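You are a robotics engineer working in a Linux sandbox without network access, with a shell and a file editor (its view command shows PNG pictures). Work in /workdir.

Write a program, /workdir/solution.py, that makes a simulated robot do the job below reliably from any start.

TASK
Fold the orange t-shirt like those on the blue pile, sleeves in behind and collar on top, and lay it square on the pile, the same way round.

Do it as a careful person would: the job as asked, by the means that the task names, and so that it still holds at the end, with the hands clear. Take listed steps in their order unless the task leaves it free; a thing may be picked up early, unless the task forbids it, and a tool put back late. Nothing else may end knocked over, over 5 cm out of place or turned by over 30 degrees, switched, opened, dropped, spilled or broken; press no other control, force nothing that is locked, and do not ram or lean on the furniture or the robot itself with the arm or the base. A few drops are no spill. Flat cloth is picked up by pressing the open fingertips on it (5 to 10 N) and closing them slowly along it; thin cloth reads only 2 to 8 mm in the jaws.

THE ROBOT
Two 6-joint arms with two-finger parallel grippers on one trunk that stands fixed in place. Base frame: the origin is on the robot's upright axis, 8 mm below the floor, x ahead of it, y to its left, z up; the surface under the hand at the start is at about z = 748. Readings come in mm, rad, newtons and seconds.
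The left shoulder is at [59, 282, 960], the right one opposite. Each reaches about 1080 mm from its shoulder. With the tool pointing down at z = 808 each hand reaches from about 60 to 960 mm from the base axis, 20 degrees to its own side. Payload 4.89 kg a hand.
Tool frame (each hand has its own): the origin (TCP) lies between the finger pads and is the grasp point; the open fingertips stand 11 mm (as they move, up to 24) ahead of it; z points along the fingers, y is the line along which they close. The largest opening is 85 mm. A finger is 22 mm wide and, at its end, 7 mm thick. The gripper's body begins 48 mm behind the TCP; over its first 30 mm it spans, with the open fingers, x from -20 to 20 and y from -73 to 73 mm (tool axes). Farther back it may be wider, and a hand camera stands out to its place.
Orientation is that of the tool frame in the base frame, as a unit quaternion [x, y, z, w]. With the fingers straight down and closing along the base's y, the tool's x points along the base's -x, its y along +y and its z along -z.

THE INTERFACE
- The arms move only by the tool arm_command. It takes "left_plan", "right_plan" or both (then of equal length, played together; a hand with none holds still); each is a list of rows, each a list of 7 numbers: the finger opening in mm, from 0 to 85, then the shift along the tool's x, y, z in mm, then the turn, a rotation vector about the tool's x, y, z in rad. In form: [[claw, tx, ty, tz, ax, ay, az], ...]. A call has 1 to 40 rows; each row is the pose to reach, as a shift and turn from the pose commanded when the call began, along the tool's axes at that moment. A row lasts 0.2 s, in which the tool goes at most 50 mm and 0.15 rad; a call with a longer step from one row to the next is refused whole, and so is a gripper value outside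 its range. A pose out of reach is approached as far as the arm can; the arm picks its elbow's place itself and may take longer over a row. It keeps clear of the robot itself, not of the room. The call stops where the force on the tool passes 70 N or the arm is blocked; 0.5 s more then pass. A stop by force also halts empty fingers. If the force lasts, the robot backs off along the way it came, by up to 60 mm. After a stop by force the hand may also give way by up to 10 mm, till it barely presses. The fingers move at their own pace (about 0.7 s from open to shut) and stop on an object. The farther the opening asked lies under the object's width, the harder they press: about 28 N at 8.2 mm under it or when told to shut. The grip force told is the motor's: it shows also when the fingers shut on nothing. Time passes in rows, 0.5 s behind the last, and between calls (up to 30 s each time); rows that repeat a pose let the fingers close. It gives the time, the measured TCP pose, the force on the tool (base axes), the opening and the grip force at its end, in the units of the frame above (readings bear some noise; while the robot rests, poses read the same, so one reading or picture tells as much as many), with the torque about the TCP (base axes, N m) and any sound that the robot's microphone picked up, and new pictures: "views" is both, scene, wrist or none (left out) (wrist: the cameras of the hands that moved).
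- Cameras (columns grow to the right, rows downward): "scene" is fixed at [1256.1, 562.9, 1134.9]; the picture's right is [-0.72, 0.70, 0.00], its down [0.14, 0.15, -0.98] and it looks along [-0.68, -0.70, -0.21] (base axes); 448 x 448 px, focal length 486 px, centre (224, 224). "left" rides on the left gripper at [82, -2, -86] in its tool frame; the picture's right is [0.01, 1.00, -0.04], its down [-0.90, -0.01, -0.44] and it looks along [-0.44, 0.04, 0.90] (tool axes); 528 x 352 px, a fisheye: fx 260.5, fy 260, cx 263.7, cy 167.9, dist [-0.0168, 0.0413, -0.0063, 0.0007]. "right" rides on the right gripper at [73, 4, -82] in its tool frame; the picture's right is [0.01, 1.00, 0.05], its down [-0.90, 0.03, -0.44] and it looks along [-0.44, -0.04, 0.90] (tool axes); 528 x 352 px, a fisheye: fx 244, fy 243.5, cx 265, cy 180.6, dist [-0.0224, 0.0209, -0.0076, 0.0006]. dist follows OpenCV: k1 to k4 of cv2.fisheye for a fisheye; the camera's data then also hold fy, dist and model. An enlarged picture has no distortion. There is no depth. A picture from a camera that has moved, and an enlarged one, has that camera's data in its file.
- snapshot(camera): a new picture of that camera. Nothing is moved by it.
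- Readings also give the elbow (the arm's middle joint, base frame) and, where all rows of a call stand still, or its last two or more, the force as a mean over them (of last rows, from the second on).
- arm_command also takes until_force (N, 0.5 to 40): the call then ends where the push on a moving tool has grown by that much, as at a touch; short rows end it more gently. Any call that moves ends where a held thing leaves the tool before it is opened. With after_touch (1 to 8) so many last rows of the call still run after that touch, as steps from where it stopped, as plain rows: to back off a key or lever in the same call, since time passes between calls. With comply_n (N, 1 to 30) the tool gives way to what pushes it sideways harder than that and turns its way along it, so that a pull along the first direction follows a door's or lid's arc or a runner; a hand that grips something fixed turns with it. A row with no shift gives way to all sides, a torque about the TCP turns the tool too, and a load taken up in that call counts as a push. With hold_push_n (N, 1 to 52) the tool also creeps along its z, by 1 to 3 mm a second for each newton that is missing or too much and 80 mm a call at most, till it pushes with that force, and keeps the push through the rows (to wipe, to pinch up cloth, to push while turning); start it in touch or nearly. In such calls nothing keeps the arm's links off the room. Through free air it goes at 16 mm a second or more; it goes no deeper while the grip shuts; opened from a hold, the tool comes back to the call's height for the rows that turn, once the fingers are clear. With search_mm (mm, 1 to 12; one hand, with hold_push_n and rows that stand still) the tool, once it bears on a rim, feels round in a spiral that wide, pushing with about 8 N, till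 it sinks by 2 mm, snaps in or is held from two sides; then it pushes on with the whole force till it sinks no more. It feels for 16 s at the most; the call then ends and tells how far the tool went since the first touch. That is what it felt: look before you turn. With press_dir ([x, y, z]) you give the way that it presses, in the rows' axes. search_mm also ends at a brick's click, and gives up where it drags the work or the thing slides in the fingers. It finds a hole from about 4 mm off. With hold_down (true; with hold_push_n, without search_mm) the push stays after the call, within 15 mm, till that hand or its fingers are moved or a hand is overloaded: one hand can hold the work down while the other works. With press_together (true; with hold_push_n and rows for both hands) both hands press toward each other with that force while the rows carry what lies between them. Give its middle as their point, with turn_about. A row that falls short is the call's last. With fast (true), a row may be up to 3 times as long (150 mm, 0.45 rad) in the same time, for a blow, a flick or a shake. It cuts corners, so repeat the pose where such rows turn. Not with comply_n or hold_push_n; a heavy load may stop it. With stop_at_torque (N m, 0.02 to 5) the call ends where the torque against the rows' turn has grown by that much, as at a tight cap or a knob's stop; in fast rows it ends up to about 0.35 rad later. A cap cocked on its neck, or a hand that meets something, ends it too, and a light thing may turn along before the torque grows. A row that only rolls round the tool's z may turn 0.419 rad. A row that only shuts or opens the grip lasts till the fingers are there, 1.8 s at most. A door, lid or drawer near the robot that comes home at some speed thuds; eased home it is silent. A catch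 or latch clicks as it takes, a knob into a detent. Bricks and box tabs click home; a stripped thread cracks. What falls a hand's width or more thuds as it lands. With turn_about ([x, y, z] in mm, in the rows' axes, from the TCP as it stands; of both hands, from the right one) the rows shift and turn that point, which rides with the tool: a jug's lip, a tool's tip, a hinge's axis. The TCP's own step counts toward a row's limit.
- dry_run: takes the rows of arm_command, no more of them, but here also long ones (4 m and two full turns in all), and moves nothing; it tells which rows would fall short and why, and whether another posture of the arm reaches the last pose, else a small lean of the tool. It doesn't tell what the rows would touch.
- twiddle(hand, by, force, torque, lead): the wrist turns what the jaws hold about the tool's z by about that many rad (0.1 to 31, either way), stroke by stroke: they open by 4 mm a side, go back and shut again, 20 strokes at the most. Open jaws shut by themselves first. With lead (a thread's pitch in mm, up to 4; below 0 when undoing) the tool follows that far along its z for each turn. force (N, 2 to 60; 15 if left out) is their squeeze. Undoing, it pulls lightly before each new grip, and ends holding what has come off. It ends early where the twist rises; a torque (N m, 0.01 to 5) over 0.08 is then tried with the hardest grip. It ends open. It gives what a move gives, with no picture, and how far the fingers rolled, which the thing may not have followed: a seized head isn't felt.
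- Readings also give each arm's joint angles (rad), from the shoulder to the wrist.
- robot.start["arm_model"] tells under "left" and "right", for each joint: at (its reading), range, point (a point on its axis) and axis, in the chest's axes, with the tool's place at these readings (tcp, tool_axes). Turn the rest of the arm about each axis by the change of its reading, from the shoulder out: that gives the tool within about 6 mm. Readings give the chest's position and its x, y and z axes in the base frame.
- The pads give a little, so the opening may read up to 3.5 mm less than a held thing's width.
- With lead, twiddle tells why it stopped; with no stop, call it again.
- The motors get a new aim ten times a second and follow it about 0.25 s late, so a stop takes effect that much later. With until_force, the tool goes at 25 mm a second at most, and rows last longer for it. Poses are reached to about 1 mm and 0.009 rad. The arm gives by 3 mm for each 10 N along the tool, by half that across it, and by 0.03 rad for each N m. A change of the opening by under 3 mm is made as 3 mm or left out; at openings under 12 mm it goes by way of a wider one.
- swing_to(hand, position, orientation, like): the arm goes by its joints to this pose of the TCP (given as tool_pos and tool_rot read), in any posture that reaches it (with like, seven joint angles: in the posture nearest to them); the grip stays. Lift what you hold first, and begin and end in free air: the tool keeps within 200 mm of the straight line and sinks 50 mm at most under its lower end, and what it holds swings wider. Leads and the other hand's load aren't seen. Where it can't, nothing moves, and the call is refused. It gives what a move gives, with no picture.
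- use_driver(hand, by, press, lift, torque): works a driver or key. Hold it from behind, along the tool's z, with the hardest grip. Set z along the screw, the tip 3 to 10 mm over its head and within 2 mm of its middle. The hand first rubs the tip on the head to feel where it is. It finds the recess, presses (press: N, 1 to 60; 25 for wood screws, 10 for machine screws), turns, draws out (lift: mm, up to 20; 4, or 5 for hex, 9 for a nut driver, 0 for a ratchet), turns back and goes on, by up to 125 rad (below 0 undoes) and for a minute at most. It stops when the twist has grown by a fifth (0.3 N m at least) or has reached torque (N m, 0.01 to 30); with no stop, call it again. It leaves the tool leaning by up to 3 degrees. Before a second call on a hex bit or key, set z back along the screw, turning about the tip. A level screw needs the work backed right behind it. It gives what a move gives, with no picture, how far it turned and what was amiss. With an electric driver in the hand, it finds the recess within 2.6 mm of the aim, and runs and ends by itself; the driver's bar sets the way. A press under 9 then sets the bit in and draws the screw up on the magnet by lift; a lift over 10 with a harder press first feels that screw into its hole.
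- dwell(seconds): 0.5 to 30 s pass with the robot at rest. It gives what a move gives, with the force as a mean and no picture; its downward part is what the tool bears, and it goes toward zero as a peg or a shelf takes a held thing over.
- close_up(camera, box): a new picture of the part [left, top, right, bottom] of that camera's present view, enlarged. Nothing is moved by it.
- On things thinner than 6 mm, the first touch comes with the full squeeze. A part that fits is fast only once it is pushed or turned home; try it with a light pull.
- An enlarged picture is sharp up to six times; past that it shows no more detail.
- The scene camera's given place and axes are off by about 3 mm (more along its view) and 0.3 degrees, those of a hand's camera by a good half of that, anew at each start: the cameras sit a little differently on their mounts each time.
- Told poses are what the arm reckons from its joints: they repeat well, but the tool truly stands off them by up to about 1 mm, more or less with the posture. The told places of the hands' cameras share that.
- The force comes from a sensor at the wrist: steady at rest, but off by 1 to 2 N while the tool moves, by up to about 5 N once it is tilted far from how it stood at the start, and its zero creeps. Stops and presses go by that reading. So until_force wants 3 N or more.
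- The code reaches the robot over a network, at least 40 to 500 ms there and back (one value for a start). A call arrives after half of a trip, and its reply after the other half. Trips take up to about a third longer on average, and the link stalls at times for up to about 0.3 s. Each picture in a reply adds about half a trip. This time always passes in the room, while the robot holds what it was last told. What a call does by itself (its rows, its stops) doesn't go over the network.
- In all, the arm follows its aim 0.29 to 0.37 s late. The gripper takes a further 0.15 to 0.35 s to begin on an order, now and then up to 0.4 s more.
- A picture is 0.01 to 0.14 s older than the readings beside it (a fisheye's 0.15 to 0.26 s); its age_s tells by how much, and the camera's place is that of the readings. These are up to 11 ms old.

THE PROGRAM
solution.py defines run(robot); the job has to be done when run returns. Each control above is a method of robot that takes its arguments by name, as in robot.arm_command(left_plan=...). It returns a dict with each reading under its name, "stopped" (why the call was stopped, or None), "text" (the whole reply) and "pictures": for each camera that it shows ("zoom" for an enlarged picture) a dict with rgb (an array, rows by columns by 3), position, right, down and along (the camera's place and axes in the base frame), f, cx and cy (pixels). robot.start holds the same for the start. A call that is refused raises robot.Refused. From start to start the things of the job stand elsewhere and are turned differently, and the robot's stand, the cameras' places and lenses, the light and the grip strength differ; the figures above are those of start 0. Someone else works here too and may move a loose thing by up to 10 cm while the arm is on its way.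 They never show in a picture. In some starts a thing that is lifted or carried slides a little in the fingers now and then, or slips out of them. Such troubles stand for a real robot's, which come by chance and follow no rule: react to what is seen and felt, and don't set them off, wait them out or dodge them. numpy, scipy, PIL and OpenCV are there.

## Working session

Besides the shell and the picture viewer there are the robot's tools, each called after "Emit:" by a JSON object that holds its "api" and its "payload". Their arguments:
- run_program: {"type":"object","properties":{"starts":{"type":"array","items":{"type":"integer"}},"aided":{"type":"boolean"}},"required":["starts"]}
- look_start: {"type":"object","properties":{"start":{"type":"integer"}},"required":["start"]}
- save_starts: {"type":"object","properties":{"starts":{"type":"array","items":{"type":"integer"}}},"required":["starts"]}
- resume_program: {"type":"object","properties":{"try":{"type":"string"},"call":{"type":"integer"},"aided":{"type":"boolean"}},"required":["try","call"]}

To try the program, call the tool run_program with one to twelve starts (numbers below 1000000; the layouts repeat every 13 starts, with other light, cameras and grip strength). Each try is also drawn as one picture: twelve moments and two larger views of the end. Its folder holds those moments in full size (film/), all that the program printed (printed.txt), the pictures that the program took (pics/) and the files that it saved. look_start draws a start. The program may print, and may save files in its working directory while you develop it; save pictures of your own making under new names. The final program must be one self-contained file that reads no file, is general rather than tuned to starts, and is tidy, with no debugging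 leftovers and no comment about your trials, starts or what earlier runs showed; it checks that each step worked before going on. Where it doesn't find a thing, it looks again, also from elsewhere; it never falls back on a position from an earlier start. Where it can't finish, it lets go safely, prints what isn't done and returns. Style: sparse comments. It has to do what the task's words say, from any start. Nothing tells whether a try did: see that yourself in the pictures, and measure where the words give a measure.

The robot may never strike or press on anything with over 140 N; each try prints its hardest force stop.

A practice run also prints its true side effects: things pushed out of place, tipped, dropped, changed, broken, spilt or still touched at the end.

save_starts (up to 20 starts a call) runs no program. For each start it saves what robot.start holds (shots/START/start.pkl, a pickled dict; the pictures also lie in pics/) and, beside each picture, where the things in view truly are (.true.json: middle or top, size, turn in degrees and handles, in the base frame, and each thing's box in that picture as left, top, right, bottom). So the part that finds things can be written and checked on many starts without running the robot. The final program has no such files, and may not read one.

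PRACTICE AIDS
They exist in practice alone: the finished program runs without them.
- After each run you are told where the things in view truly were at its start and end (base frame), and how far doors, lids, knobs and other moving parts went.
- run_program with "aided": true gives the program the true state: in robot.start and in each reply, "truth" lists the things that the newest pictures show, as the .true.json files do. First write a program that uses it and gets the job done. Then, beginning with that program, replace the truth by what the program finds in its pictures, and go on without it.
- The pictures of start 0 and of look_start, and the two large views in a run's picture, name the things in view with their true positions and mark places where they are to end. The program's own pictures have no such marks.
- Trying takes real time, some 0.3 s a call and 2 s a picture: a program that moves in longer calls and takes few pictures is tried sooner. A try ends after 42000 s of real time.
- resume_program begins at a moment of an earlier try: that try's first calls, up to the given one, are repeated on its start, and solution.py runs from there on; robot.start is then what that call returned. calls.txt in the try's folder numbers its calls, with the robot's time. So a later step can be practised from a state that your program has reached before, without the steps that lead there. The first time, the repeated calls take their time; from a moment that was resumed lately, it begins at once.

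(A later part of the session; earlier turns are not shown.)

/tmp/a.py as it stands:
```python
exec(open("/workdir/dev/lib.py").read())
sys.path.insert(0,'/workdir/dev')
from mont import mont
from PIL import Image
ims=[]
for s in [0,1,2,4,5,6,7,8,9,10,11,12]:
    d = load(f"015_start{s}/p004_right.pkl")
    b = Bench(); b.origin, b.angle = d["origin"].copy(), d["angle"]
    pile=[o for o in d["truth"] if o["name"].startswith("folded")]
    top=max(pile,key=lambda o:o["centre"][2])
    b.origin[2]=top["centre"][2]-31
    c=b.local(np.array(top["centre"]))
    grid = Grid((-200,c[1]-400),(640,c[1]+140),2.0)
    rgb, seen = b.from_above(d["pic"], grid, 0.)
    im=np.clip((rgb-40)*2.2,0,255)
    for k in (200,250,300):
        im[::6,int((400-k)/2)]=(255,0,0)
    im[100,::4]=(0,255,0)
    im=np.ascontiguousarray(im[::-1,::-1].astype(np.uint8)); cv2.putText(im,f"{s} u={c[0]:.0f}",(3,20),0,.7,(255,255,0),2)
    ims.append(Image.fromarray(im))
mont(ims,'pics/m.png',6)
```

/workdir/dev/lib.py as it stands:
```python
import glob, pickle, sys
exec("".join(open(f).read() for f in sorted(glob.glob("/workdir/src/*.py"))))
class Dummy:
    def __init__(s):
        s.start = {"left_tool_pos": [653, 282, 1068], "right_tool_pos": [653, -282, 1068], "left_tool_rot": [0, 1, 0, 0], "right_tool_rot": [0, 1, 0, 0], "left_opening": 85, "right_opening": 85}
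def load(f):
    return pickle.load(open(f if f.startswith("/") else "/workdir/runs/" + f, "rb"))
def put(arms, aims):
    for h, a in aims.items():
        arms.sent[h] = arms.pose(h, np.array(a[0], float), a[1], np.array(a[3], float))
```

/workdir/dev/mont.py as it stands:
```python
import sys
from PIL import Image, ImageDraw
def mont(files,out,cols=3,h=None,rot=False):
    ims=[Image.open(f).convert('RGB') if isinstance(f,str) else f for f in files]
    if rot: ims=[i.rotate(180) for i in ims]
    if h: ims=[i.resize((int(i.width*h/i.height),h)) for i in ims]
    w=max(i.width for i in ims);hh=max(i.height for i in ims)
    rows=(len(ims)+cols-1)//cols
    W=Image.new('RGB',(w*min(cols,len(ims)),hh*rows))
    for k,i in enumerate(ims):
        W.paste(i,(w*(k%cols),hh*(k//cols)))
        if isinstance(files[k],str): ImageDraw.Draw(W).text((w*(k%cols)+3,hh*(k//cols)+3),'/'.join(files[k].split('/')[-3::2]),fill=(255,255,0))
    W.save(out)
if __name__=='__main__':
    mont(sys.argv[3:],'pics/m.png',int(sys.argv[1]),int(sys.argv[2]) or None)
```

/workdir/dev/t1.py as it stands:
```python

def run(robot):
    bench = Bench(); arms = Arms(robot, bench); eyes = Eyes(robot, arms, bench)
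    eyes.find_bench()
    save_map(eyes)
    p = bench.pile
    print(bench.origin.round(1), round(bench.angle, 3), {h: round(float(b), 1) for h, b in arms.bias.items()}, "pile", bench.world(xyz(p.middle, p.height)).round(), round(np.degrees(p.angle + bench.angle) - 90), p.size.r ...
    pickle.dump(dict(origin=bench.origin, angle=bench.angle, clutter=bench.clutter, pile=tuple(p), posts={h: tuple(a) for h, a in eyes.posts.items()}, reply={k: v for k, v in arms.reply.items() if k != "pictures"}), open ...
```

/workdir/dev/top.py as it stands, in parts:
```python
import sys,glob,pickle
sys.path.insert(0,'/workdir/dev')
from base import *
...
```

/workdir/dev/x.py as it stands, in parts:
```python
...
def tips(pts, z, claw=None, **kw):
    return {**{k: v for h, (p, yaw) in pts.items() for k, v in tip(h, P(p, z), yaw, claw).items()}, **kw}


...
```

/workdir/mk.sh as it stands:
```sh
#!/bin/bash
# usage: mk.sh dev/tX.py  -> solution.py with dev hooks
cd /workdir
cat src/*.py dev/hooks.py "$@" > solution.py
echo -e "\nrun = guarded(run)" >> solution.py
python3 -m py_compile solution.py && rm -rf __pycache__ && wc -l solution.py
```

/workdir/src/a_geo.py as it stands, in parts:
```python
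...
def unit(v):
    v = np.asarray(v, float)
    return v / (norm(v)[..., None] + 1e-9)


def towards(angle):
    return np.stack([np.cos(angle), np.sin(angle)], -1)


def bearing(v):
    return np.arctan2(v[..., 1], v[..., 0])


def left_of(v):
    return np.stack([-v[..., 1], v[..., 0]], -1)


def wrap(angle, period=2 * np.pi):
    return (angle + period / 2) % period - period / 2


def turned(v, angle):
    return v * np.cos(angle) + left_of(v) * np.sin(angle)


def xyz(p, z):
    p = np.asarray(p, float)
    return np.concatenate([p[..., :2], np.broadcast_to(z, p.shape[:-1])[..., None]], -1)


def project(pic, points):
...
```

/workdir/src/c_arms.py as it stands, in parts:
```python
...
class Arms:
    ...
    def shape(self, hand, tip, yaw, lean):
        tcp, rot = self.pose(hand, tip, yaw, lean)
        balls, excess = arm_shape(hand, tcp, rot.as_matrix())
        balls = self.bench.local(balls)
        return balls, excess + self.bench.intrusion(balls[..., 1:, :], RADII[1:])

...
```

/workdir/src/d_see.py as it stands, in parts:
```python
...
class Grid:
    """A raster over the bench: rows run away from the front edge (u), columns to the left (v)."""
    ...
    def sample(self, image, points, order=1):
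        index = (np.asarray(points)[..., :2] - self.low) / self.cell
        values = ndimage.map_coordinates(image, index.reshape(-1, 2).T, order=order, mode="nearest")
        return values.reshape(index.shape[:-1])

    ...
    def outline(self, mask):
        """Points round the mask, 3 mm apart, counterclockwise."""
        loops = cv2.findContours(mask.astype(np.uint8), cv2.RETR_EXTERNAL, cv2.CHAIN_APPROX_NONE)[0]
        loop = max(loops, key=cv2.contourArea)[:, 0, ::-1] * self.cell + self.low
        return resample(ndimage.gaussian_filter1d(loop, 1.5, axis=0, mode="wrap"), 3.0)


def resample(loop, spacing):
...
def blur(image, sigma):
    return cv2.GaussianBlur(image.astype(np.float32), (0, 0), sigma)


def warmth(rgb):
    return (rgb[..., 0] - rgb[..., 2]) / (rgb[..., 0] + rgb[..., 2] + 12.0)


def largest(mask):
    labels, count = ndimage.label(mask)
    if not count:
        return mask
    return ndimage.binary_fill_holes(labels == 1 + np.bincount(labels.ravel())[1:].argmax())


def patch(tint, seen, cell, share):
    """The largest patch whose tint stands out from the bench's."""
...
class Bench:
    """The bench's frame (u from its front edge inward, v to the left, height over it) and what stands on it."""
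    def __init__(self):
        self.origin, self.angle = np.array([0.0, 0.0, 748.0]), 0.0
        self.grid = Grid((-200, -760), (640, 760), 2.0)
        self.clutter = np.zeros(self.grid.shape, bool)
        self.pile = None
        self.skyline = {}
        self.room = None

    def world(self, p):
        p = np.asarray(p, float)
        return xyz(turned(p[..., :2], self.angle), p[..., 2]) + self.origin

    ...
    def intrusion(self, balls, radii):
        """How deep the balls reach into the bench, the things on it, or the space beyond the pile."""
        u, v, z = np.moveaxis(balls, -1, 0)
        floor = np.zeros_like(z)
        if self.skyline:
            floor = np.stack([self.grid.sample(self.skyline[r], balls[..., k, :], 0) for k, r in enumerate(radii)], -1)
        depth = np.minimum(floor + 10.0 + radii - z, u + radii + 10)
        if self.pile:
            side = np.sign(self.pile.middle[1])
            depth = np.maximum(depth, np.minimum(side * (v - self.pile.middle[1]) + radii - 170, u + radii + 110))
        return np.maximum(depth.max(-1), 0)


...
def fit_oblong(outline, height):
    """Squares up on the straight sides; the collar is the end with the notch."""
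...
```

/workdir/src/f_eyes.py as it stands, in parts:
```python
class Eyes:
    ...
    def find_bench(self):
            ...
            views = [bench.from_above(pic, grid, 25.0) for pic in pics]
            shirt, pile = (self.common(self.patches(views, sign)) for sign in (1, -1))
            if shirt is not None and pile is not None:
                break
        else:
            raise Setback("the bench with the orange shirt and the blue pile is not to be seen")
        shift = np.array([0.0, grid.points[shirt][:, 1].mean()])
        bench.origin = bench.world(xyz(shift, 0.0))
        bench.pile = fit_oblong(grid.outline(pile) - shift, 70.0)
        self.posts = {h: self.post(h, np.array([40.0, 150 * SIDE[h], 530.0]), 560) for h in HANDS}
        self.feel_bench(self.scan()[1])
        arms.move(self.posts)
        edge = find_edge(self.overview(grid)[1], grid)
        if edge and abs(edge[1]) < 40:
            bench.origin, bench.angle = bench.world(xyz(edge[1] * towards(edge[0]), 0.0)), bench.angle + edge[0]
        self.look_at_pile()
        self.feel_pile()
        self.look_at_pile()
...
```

View /workdir/pics/m.png

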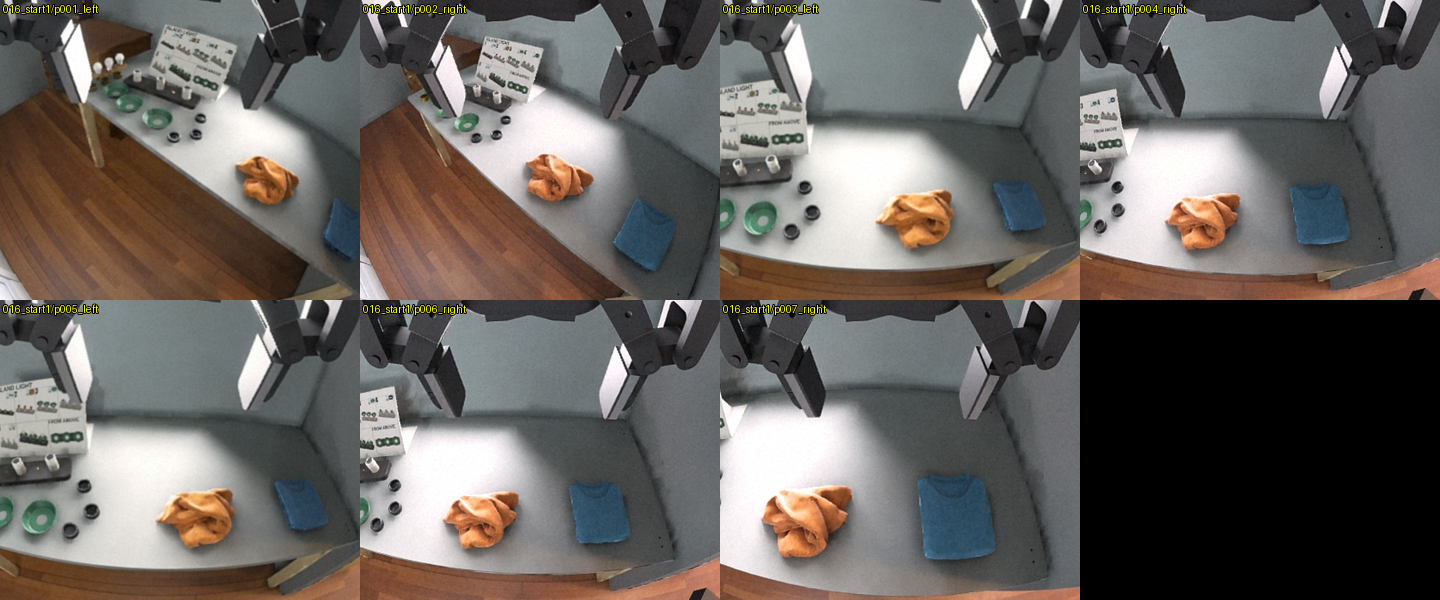

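```bash
cd /workdir && python3 - <<'EOF'
import pickle
d=pickle.load(open('runs/015_start1/p004_right.pkl','rb'));print([ (o['name'],list(o)) for o in d['truth']][:4])
EOF
cat >> dev/lib.py <<'EOF'
PILES = {0:(751,-605,779,-101),1:(591,-539,766,-130),2:(956,-51,774,-57),3:(846,-297,776,-77),4:(742,-498,777,-95),5:(679,-598,772,-103),6:(714,-375,773,-98),7:(834,-314,780,-82),8:(866,-331,764,-78),9:(900,49,766,-58),10:(763,-537,780,-100),11:(739,-555,761,-92),12:(745,-614,767,-99)}
EOF
sed -i 's/    pile=\[o for.*//; s/    top=max(pile.*/    top={"centre":PILES[s][:3]}/' /tmp/a.py && python3 /tmp/a.py
```

```text
[('orange t-shirt', ['name', 'centre', 'corners', 'top_z', 'own_corners', 'lies_open', 'neck'])]
```

View /workdir/pics/m.png

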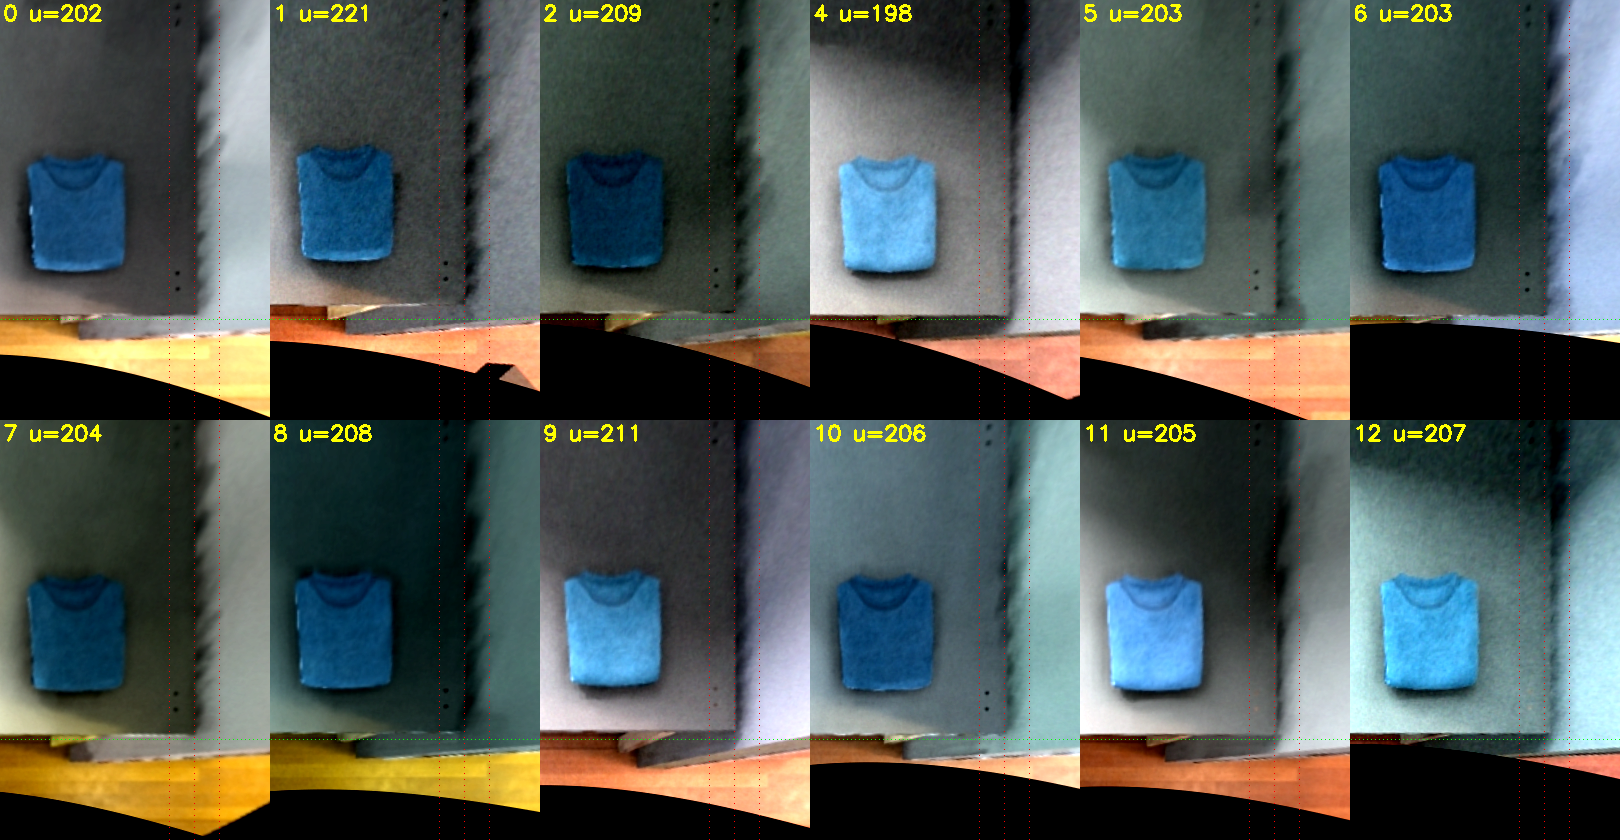

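```bash
cd /workdir && python3 - <<'EOF'
import re
p='src/d_see.py';s=open(p).read()
s=s.replace("""        if self.pile:
            side = np.sign(self.pile.middle[1])
            depth = np.maximum(depth, np.minimum(side * (v - self.pile.middle[1]) + radii - 170, u + radii + 110))
""","""        if self.end:
            depth = np.maximum(depth, np.minimum(np.sign(self.end) * (v - self.end) + radii, u + radii + 80))
""").replace("        self.pile = None\n","        self.pile = self.end = None\n")
open(p,'w').write(s)
p='src/f_eyes.py';s=open(p).read()
s=s.replace("""        bench.pile = fit_oblong(grid.outline(pile) - shift, 70.0)
""","""        bench.pile = fit_oblong(grid.outline(pile) - shift, 55.0)
        bench.end = bench.pile.middle[1] + 225 * np.sign(bench.pile.middle[1])
""")
open(p,'w').write(s)
EOF
./mk.sh dev/t1.py
```

```text
675 solution.py
```

Emit:
{"api": "run_program", "payload": {"starts": [1,9,0,8], "aided": true}}

```text
start 1: the program ran to its end; ended at 62 s after 26 calls; force stops 0; side effects: none; picture: runs/017_start1/film.png
truly, at the start (base frame, mm): orange t-shirt middle [824.0, -247.0, 760.0], its own corners (two of the hem, then the upper outer ends) [[830.0, -265.0, 736.0], [852.0, -202.0, 736.0], [864.0, -162.0, 740.0], [811.0, -345.0, 736.0]], the middle of its top edge [910.0, -172.0, 736.0], 24% lying open; folded blue t-shirt middle [591.0, -539.0, 766.0], turned -130.0 degrees; folded blue t-shirt middle [594.0, -552.0, 745.0], turned -133.0 degrees
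truly, at the end (base frame, mm): orange t-shirt middle [824.0, -247.0, 760.0], its own corners (two of the hem, then the upper outer ends) [[830.0, -265.0, 736.0], [852.0, -202.0, 736.0], [864.0, -162.0, 740.0], [811.0, -345.0, 736.0]], the middle of its top edge [910.0, -172.0, 736.0], 24% lying open
[ 685.4 -137.6  735.5] -0.717 {'left': 0.3, 'right': -0.3} pile [ 589. -540.  775.] -130 [218. 180.]

start 9: the program ran to its end; ended at 40 s after 17 calls; force stops 0; side effects: none; picture: runs/017_start9/film.png
truly, at the start (base frame, mm): orange t-shirt middle [767.0, 367.0, 761.0], its own corners (two of the hem, then the upper outer ends) [[786.0, 367.0, 736.0], [734.0, 408.0, 736.0], [700.0, 434.0, 740.0], [856.0, 323.0, 736.0]], the middle of its top edge [725.0, 474.0, 736.0], 24% lying open; shade ring middle [439.0, 594.0, 744.0], turned -26.0 degrees; shade ring middle [506.0, 643.0, 744.0], turned 59.0 degrees; enamel shade middle [376.0, 749.0, 748.0], turned 24.0 degrees; shade ring middle [564.0, 694.0, 744.0], turned 1.0 degrees; folded blue t-shirt middle [900.0, 49.0, 766.0], turned -58.0 degrees
truly, at the end (base frame, mm): orange t-shirt middle [767.0, 367.0, 761.0], its own corners (two of the hem, then the upper outer ends) [[786.0, 367.0, 736.0], [734.0, 408.0, 736.0], [700.0, 434.0, 740.0], [856.0, 323.0, 736.0]], the middle of its top edge [725.0, 474.0, 736.0], 24% lying open
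EXC Setback a pose is out of reach ['run:669', 'find_bench:540', 'look_at_pile:597', 'view_pile:590', 'move:252', '_send2:638', 'send:277']

start 0: the program ran to its end; ended at 58 s after 26 calls; force stops 0; side effects: none; picture: runs/017_start0/film.png
truly, at the start (base frame, mm): orange t-shirt middle [906.0, -282.0, 774.0], its own corners (two of the hem, then the upper outer ends) [[920.0, -295.0, 749.0], [911.0, -229.0, 749.0], [904.0, -187.0, 753.0], [938.0, -375.0, 749.0]], the middle of its top edge [950.0, -176.0, 749.0], 24% lying open; shade ring middle [767.0, 145.0, 757.0], turned 34.0 degrees; enamel shade middle [840.0, 265.0, 761.0], turned -52.0 degrees; shade ring middle [874.0, 114.0, 757.0], turned -17.0 degrees; enamel shade middle [890.0, 436.0, 761.0], turned -10.0 degrees; shade ring middle [999.0, 124.0, 757.0], turned -46.0 degrees; folded blue t-shirt middle [751.0, -605.0, 779.0], turned -101.0 degrees
truly, at the end (base frame, mm): orange t-shirt middle [906.0, -282.0, 774.0], its own corners (two of the hem, then the upper outer ends) [[920.0, -295.0, 749.0], [911.0, -229.0, 749.0], [904.0, -187.0, 753.0], [938.0, -375.0, 749.0]], the middle of its top edge [950.0, -176.0, 749.0], 24% lying open
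[ 631.6 -226.8  748.4] -0.212 {'left': -0.2, 'right': 0.2} pile [ 749. -608.  788.] -100 [219. 184.]

start 8: the program ran to its end; ended at 61 s after 26 calls; force stops 0; side effects: none; picture: runs/017_start8/film.png
truly, at the start (base frame, mm): orange t-shirt middle [782.0, -23.0, 759.0], its own corners (two of the hem, then the upper outer ends) [[798.0, -33.0, 734.0], [774.0, 30.0, 735.0], [758.0, 69.0, 739.0], [835.0, -106.0, 734.0]], the middle of its top edge [800.0, 90.0, 735.0], 24% lying open; shade ring middle [622.0, 357.0, 742.0], turned 18.0 degrees; shade ring middle [708.0, 350.0, 742.0], turned -30.0 degrees; enamel shade middle [617.0, 502.0, 746.0], turned 47.0 degrees; shade ring middle [804.0, 399.0, 742.0], turned -23.0 degrees; folded blue t-shirt middle [866.0, -331.0, 764.0], turned -78.0 degrees; folded blue t-shirt middle [878.0, -336.0, 743.0], turned -81.0 degrees; enamel shade middle [618.0, 684.0, 746.0], turned -31.0 degrees; light bar middle [780.0, 670.0, 772.0], turned -74.0 degrees
truly, at the end (base frame, mm): orange t-shirt middle [782.0, -23.0, 759.0], its own corners (two of the hem, then the upper outer ends) [[798.0, -33.0, 734.0], [774.0, 30.0, 735.0], [758.0, 69.0, 739.0], [835.0, -106.0, 734.0]], the middle of its top edge [800.0, 90.0, 735.0], 24% lying open
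[610.  -51.6 733.9] 0.195 {'left': 0.0, 'right': -0.0} pile [ 864. -333.  773.] -78 [223. 186.]
```

```bash
cd /workdir && grep -B1 -A1 SETBACK runs/017_start9/log.txt | cut -c1-330; python3 dev/mont.py 2 400 runs/017_start{0,1,8}/map.png
```

```text
   t=35.5 real=32 n=2 l: [39.8, 150.4, 530.0] y=0.00 ln=[0.27, 0.0] e=0.4 F=[0.3, 0.1, 0.2] o=85.3 r: [9.7, -150.1, 529.7] y=0.00 ln=[0.29, -0.0] e=0.4 F=[0.5, 0.4, 0.6] o=84.8 
   SETBACK a pose is out of reach ['left hand out of reach, approached as far as the arm can: row 9 (row 9: the arm would meet the other arm; short by 5.0 mm and 0.0 rad)']
   t=39.7 real=36 n=12 l: [70.1, -172.8, 435.1] y=-0.00 ln=[0.28, -0.27] e=0.0 F=[-0.1, -0.7, 0.5] o=85.3 r: [-4.8, -149.7, 529.7] y=-0.00 ln=[0.7, 0.02] e=0.0 F=[1.5, -0.1, 1.0] o=84.8 
```

View /workdir/pics/m.png

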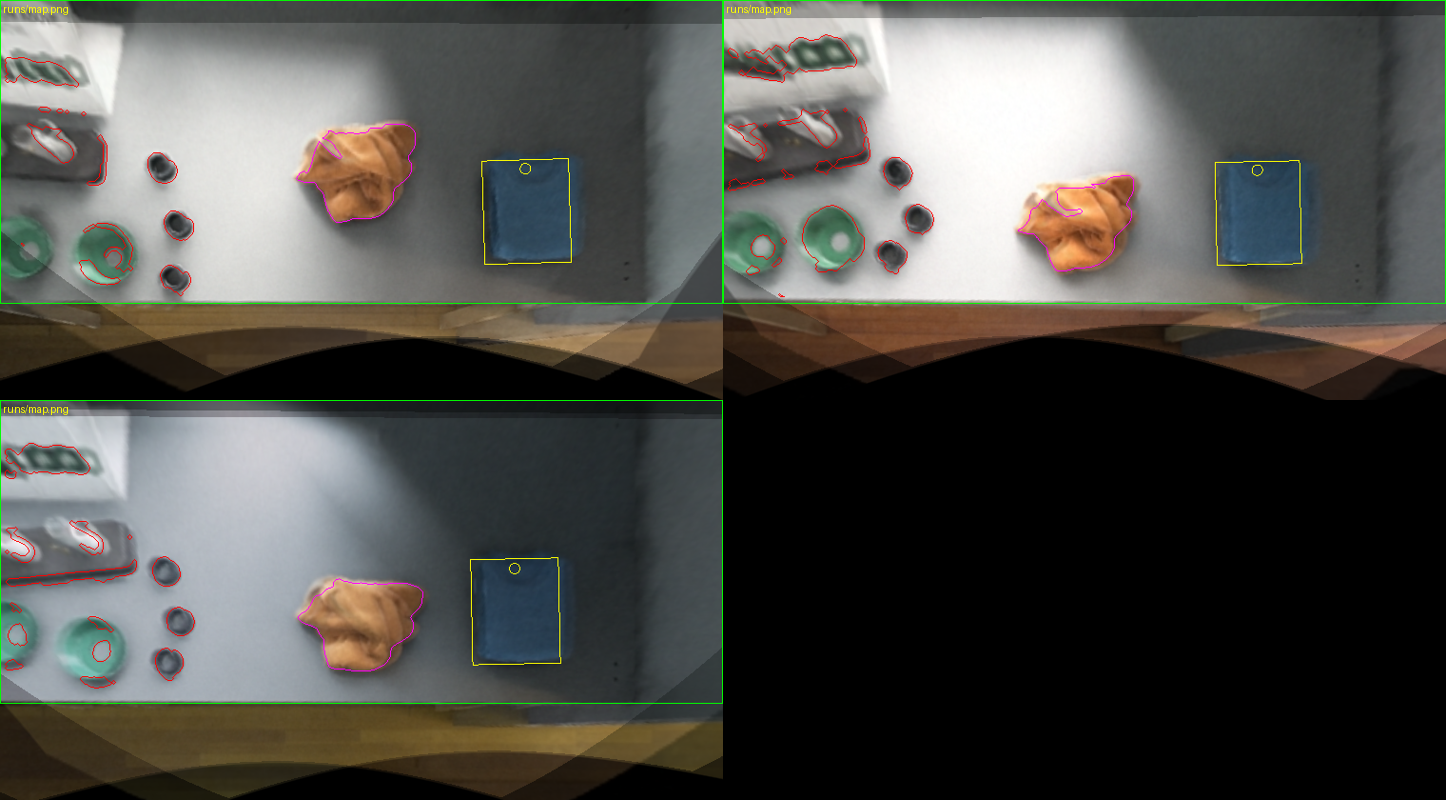

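```bash
cd /workdir && for d in runs/00[1-9]* runs/010*; do echo $d $(ls $d | grep pkl | tr '\n' ' '); done; cat dev/e2.py | head -100
```

```text
runs/002_start1
runs/003_start3 s001_above_left.pkl s002_zoom_left.pkl s003_above_right.pkl s004_zoom_right.pkl s005_hang_right.pkl s006_hang_scene.pkl s007_hang_left.pkl s008_hang_right.pkl
runs/005_start16 s001_hang_right.pkl s002_hang_scene.pkl s003_line_left.pkl s004_line_right.pkl s005_linez_right.pkl s006_hang_right.pkl s007_hang_scene.pkl s008_line2_left.pkl s009_line2_right.pkl s010_line2z_right.pkl
runs/005_start29 s001_one_right.pkl s002_taut_scene.pkl s003_taut_left.pkl s004_taut_right.pkl s005_laid_left.pkl s006_laid_right.pkl s007_laidz_right.pkl
runs/005_start3 s001_hang_right.pkl s002_pregrasp_right.pkl s003_hang2_left.pkl s004_hang2z_left.pkl s005_hang2_scene.pkl s006_hang2_right.pkl s007_pregrasp_left.pkl s008_taut_scene.pkl s009_taut_left.pkl s010_taut_right.pkl s011_laid_left.pkl s012_laid_right.pkl s013_laidz_right.pkl
runs/006_start29 s001_first_right.pkl s002_firstz_right.pkl s003_taut_scene.pkl s004_taut_left.pkl s005_taut_right.pkl s006_laid_right.pkl s007_laidz_right.pkl
runs/007_start29 s001_mid_right.pkl s002_mid_right.pkl s003_mid_right.pkl s004_after_right.pkl s005_afterz_right.pkl
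runs/008_start29 s001_taut_scene.pkl s002_taut_left.pkl s003_laidz_right.pkl s004_hem_right.pkl s005_neck_right.pkl
runs/009_start29 s001_f1_right.pkl s002_f2_right.pkl s003_f3_left.pkl s004_f4_left.pkl
runs/010_start29 s001_f1_right.pkl s002_f2_right.pkl s003_f3_right.pkl s004_f3_scene.pkl

ZT = 745.0
U = np.array([np.cos(0.22), np.sin(0.22), 0.0])
V = np.array([-U[1], U[0], 0.0])
E = np.array([590.0, 60.0, ZT])


def T(u, v, z):
    return E + u * U + v * V + z * UP


def pinch(A, pts, opening=40, z0=45, push=7):
    A.go({k: v for h, (p, yaw) in pts.items() for k, v in at(h, [p[0], p[1], ZT + 130], yaw, 0, opening).items()},
         {h: ([p[0], p[1], ZT + z0],) for h, (p, yaw) in pts.items()})
    A.go({**{h: () for h in pts}, "rows": 8}, {**{h: (None, None, 0) for h in pts}, "rows": 6, "ramp": True}, hold_push_n=push)
    A.log("pinched")


def survey(A, tag):
    A.go({h: (A.pos(h) + 80 * UP, None, 85) for h in HANDS},
         {**at("left", T(100, 160, 420), 0.0, 0.1), **at("right", T(100, -200, 420), 0.4, 0.1)})
    for h in HANDS:
        p = A.snap(h, tag)
    u, v = project(p, T(200, 0, 0))
    A.snap(h, tag + "z", [max(0, u - 150), 0, min(528, u + 150), 300])
    A.log(tag)


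def spread_and_lay(A, w0, w1):
    A.go({**at("left", T(40, w0 / 2, 480), None, 0.9), **at("right", T(40, -w0 / 2, 480), None, 0.9)})
    A.log("both up")
    A.go({"left": (T(40, w1 / 2, 480),), "right": (T(40, -w1 / 2, 480),)}, step=10, until_force=4)
    A.log("taut")
    w = np.linalg.norm(A.pos("left") - A.pos("right")) - 15
    print("width", w + 15)
    for c in ("scene", "left", "right"):
        A.snap(c, "taut")
    def both(u, z, pitch):
        return {**at("left", T(u, w / 2, z), None, pitch), **at("right", T(u, -w / 2, z), None, pitch)}
    A.go(both(-80, 450, 0.6), both(-80, 120, 0.2), both(50, 60, 0.2), both(390, 50, 0.2), both(390, 30, 0.2))
    A.log("laid")
    A.go({h: (None, None, 50) for h in HANDS})
    survey(A, "laid")


def air_grasp(A, h, p):
    r = outward(h, p, 1.1)
    z = r.apply(UP)
    A.go({h: (p - 120 * z, r, 85)}, {h: (p,), "step": 30})
    A.snap(h, "pregrasp")
    A.go({h: (None, None, 0)})
    A.log("air grasp")


def run(robot):
    A = Arms(robot)
    variant = {617: 0, 605: 1, 504: 2}[int(A.pos("left")[0])]
    c = np.array([759.0, 43, ZT])
    if variant == 2:
        pinch(A, {"left": ([740, 140], -0.3)}, 50, 50)
        A.go(at("left", T(150, 170, 150), -0.3))
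        A.snap("right", "one")
        p = np.array(A.shirt["own_corners"][3])
        pinch(A, {"right": (p, 0.5)}, 50, 50)
        spread_and_lay(A, 250, 480)
        return
    A.go({**at("left", c + 110 * UP, None, 0, 40), **at("right", T(-100, -350, 200), None, 0.9)}, {"left": (c + 60 * UP,)})
    A.go({"left": (None, None, 0)})
    A.log("shut")
    if variant == 1:
        A.go(at("left", T(150, -150, 400), None, 0.6))
        A.snap("right", "hang"); A.snap("scene", "hang")
        A.go(at("left", T(150, -150, 280), None, 0.4), at("left", T(150, 130, 50)))
        A.go({"left": (None, None, 50)})
        survey(A, "line")
        oc = np.array(A.shirt["own_corners"]); ce = np.array(A.shirt["centre"])
        p = oc[3] + 15 * unit(ce - oc[3])
        pinch(A, {"left": (p, None)})
        A.go({"left": (A.pos("left") + 100 * UP,), **at("right", T(-100, -350, 300), None, 1.2)}, at("left", T(150, -100, 620), None, 1.2))
        A.snap("right", "hang"); A.snap("scene", "hang")
        A.go(at("left", T(150, -200, 540), None, 0.9), at("left", T(150, 230, 50)))
        A.go({"left": (None, None, 50)})
        survey(A, "line2")
        return
    A.go(at("left", T(100, 0, 480), None, 1.1), {"left": (), "rows": 4})
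    A.snap("right", "hang")
    oc = np.array(A.shirt["own_corners"])
    air_grasp(A, "right", oc[np.argmin(oc[:, 2])] + 15 * UP)
    A.go({"left": (None, None, 85)})
    A.go(at("left", T(-100, 330, 480), None, 1.1), {**at("right", T(100, 0, 660), None, 1.1), **at("left", T(-150, 300, 330), None, 1.3)}, {"left": (), "rows": 4})
    A.log("hang2")
    A.snap("left", "hang2"); A.snap("left", "hang2z", [88, 0, 440, 352]); A.snap("scene", "hang2"); A.snap("right", "hang2")
    oc = np.array(A.shirt["own_corners"])
    air_grasp(A, "left", oc[np.argmin(oc[:2, 2])] + 5 * UP)
    spread_and_lay(A, 220, 400)
```

```bash
cd /workdir && python3 dev/top.py 3 480 752 '003_start3/s004*' '005_start16/s005*' '005_start16/s010*' '005_start29/s007*' '005_start3/s013*' '006_start29/s002*' '006_start29/s007*' '007_start29/s005*' '008_start29/s003*'
```

```text
(no output)
```

View /workdir/pics/m.png

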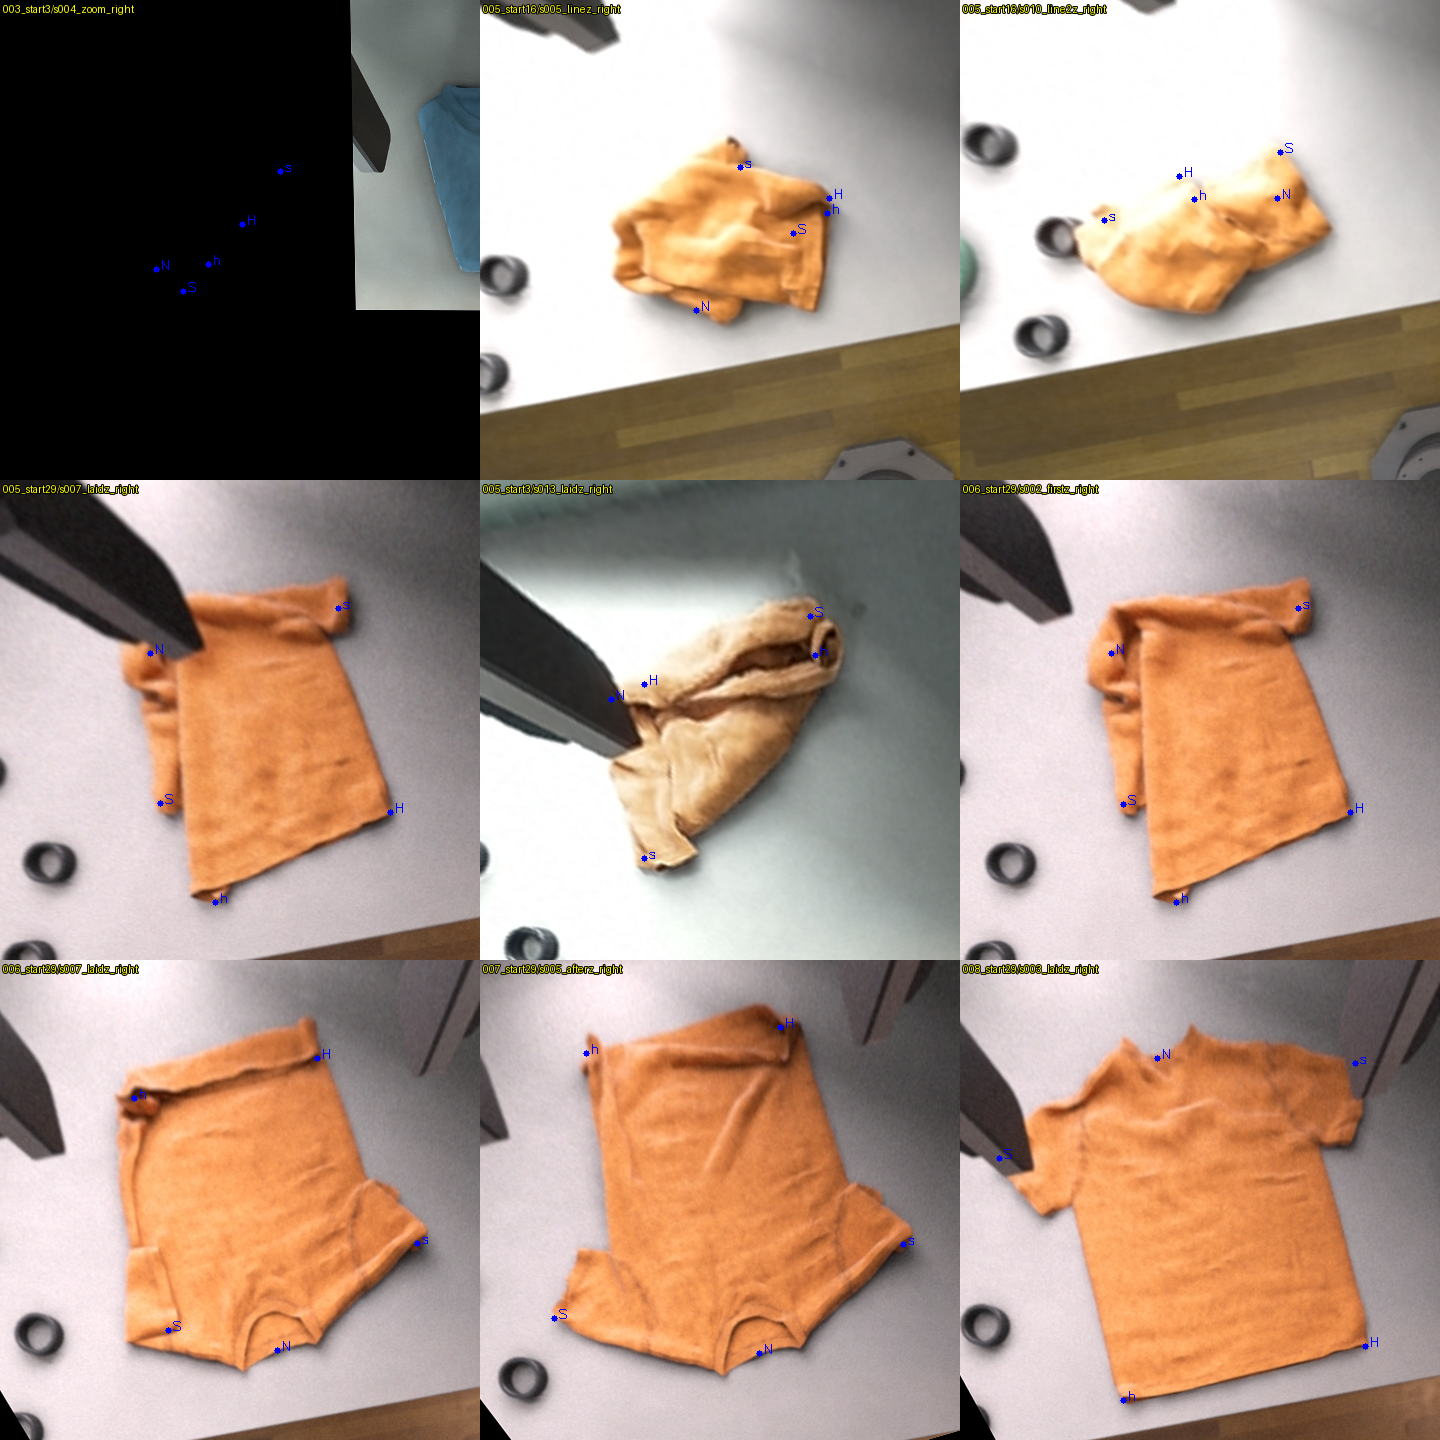

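```bash
cd /workdir && cat > src/e_shirt.py <<'EOF'


# ---------------------------------------------------------------- the shirt

# Half the outline of a flat t-shirt: (toward the collar, to the side) from between the collar's tips.
LENGTH, BODY = 438.0, 158.0
PROFILE = np.array([(-27, 0), (-24, 22), (-14, 40), (0, 52), (-48, 135), (-118, 233), (-190, 195), (-176, BODY),
                    (-LENGTH, BODY)], float)
PATTERN = resample(np.vstack([PROFILE, PROFILE[:0:-1] * [1, -1]]), 3.0)


def normals(loop, reach=3):
    return -left_of(unit(np.roll(loop, -reach, 0) - np.roll(loop, reach, 0)))


def filled(grid, loop):
    corners = np.round((loop - grid.low) / grid.cell)[:, ::-1].astype(np.int32)
    return cv2.fillPoly(np.zeros(grid.shape, np.uint8), [corners]) > 0


def cloth_mask(rgb, seen):
    """The orange patch in a raster of 1 mm, with its washed-out highlights."""
    tint = blur(warmth(rgb), 1.2)
    core = patch(tint, seen, 1.0, 0.5)
    away = ndimage.distance_transform_edt(~core)
    bare = seen & (away > 14)
    if not core.any() or not bare.any():
        return core
    usual = np.median(tint[bare & (away < 60)])
    bare &= abs(tint - usual) < 0.12
    tint -= (blur(tint * bare, 25) + 1e-3 * usual) / (blur(bare, 25) + 1e-3)
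    mask = seen & (tint > 0.06) & (tint > 0.45 * ndimage.maximum_filter(tint * seen, 11)) & (away < 40)
    mask = ndimage.binary_opening(mask | core, iterations=2)
    return largest(blur(ndimage.binary_propagation(core, mask=mask), 2) > 0.5)


class Frame(namedtuple("Frame", "origin angle scale", defaults=(1.0,))):
    def own(self, points):
        return turned(points - self.origin, -self.angle) / self.scale

    def place(self, points):
        return turned(np.asarray(points, float) * self.scale, self.angle) + self.origin


class Sight:
    """The shirt's silhouette on the bench."""

    def __init__(self, grid, mask):
        self.grid, self.mask, self.depth = grid, mask, grid.depth(mask)
        self.outline = grid.outline(mask)
        self.normals = normals(self.outline)
        self.cut = self.outline[:, 0] < 11
        self.tree = cKDTree(np.c_[self.outline, 22 * self.normals][~self.cut])
        self.cloth = grid.points[::8, ::8][mask[::8, ::8]]
        self.middle, self.area = self.cloth.mean(0), mask.sum() * grid.cell ** 2

    def inside(self, points):
        return self.grid.sample(self.depth, points)

    def nearest(self, frame, points, facing):
        """For points of a pattern, how far the like-facing outline is, and where."""
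        apart, index = self.tree.query(np.c_[frame.place(points), 22 * turned(facing, frame.angle)])
        return apart, self.tree.data[index, :2]

    def align(self, frame, points, facing, slacks=(20, 14, 10, 8, 7, 7), resize=False):
        for slack in slacks:
            apart, seen = self.nearest(frame, points, facing)
            placed, way = frame.place(points), turned(facing, frame.angle)
            pivot = placed.mean(0)
            arm = (placed - pivot) / 100
            terms = np.c_[way, (left_of(arm) * way).sum(1), (arm * way).sum(1) * resize]
            weighted = terms.T / (1 + (apart / slack) ** 2) ** 2
            du, dv, turn, grow = np.linalg.solve(weighted @ terms + np.eye(4), weighted @ ((seen - placed) * way).sum(1))
            origin = pivot + [du, dv] + turned(frame.origin - pivot, turn / 100) * (1 + grow / 100)
            frame = Frame(origin, wrap(frame.angle + turn / 100), frame.scale * (1 + grow / 100))
        return frame

    def fit(self, pattern):
        """Where the pattern shares the most outline with the silhouette."""
        facing, sheet = normals(pattern), Grid((-700, -500), (300, 500), 5.0)
        beyond = -sheet.depth(filled(sheet, pattern))
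        seen, seen_facing = self.outline[~self.cut][::3], self.normals[~self.cut][::3]
        guesses = []
        for angle in np.radians(np.arange(0, 360, 6)):
            i, j = np.nonzero(seen_facing @ turned(facing[::3], angle).T > 0.95)
            origins = seen[i] - turned(pattern[::3], angle)[j]
            votes, us, vs = np.histogram2d(*origins.T, bins=[np.arange(c - 700, c + 700, 10) for c in self.middle])
            votes = blur(votes, 1.0)
            for k, m in np.argwhere((votes == ndimage.maximum_filter(votes, 7)) & (votes > 0.7 * votes.max())):
                guesses.append((votes[k, m], us[k] + 5, vs[m] + 5, angle))

        def merit(frame):
            shared = 3 * np.exp(-(self.nearest(frame, pattern, facing)[0] / 10) ** 2).sum()
            return shared - self.area * np.clip(sheet.sample(beyond, frame.own(self.cloth)) / 20, 0, 1).mean() / 60

        frames = [self.align(Frame(np.array([u, v]), angle), pattern[::2], facing[::2])
                  for _, u, v, angle in sorted(guesses)[-40:]]
        return max(frames, key=merit)

    def corners(self):
        """The outline's tips: (place, outward direction, how sharply the outline turns there)."""
        before, after = (unit(np.roll(self.outline, k, 0) - self.outline) for k in (11, -11))
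        turn = ndimage.gaussian_filter1d(wrap(bearing(after) - bearing(-before)), 1.0, mode="wrap")
        peaks = (turn == ndimage.maximum_filter1d(turn, 21, mode="wrap")) & (turn > 0.45)
        return [(self.outline[k], -unit(before[k] + after[k]), turn[k]) for k in np.nonzero(peaks)[0]]
EOF
cat >> dev/lib.py <<'EOF'
sys.path.insert(0, '/workdir/dev')
from mont import mont
from PIL import Image
def draw(rgb, grid, items, label="", px=400):
    im = np.clip(rgb, 0, 255).astype(np.uint8)[::-1, ::-1].copy()
    H, W = im.shape[:2]
    def P(p):
        q = (np.asarray(p)[:2] - grid.low) / grid.cell
        return int(W - 1 - q[1]), int(H - 1 - q[0])
    for pts, col, r, *txt in items:
        for k, p in enumerate(np.atleast_2d(pts)):
            if len(p) < 2: continue
            cv2.circle(im, P(p), r, col, -1)
            if txt: cv2.putText(im, txt[0][k], (P(p)[0] + 5, P(p)[1]), 0, 0.7, col, 2)
    s = px / max(H, W)
    im = cv2.resize(im, None, fx=s, fy=s, interpolation=cv2.INTER_AREA)
    for k, l in enumerate(label.split("\n")):
        cv2.putText(im, l, (3, 13 + 14 * k), 0, 0.45, (0, 0, 0), 3); cv2.putText(im, l, (3, 13 + 14 * k), 0, 0.45, (255, 255, 0), 1)
    return Image.fromarray(im)
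EOF
cat > /tmp/a.py <<'EOF'
exec(open("/workdir/dev/lib.py").read())
import time
ims=[]
for pat in ['003_start3/s002*','005_start16/s005*','005_start16/s010*','005_start3/s013*','006_start29/s002*','006_start29/s007*','007_start29/s005*','008_start29/s003*']:
    d = load(glob.glob('/workdir/runs/'+pat)[0])
    b = Bench(); b.origin, b.angle = xyz(571*towards(.18)+[18,-100],745), .18
    pic=dict(d["pic"]); pic["tcp"]=pic["position"]; pic["axes"]=np.eye(3)
    grid = Grid((-20,-310),(600,310),1.0)
    pts=b.world(xyz(grid.points,4.)); px=project(pic,pts).astype(np.float32)
    rgb=cv2.remap(pic["rgb"],px[...,0],px[...,1],1).astype(np.float32); seen=((px>1)&(px<np.array(pic["rgb"].shape[1::-1])-2)).all(-1)&(grid.points[...,0]>15)
    t=time.time()
    s=Sight(grid,cloth_mask(rgb,seen)); t1=time.time()
    f=s.fit(PATTERN); ap=s.nearest(f,PATTERN,normals(PATTERN))[0]
    print(pat,s.area,round(t1-t,2),round(time.time()-t1,2),(ap<11).mean().round(2))
    ims.append(draw(rgb,grid,[(s.outline,(255,0,255),1),(f.place(PATTERN)[ap<11],(0,200,0),1),(f.place(PATTERN)[ap>=11],(0,0,255),1),([c[0] for c in s.corners()],(255,0,0),4,[f"{c[2]:.1f}" for c in s.corners()])],pat))
mont(ims,'pics/m.png',4)
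EOF
python3 /tmp/a.py
```

```text
Traceback (most recent call last):
  File "/tmp/a.py", line 13, in <module>
    f=s.fit(PATTERN); ap=s.nearest(f,PATTERN,normals(PATTERN))[0]
  File "<string>", line 543, in fit
  File "<string>", line 480, in filled
cv2.error: OpenCV(4.12.0) :-1: error: (-5:Bad argument) in function 'fillPoly'
> Overload resolution failed:
>  - fillPoly() missing required argument 'color' (pos 3)
>  - fillPoly() missing required argument 'color' (pos 3)
```

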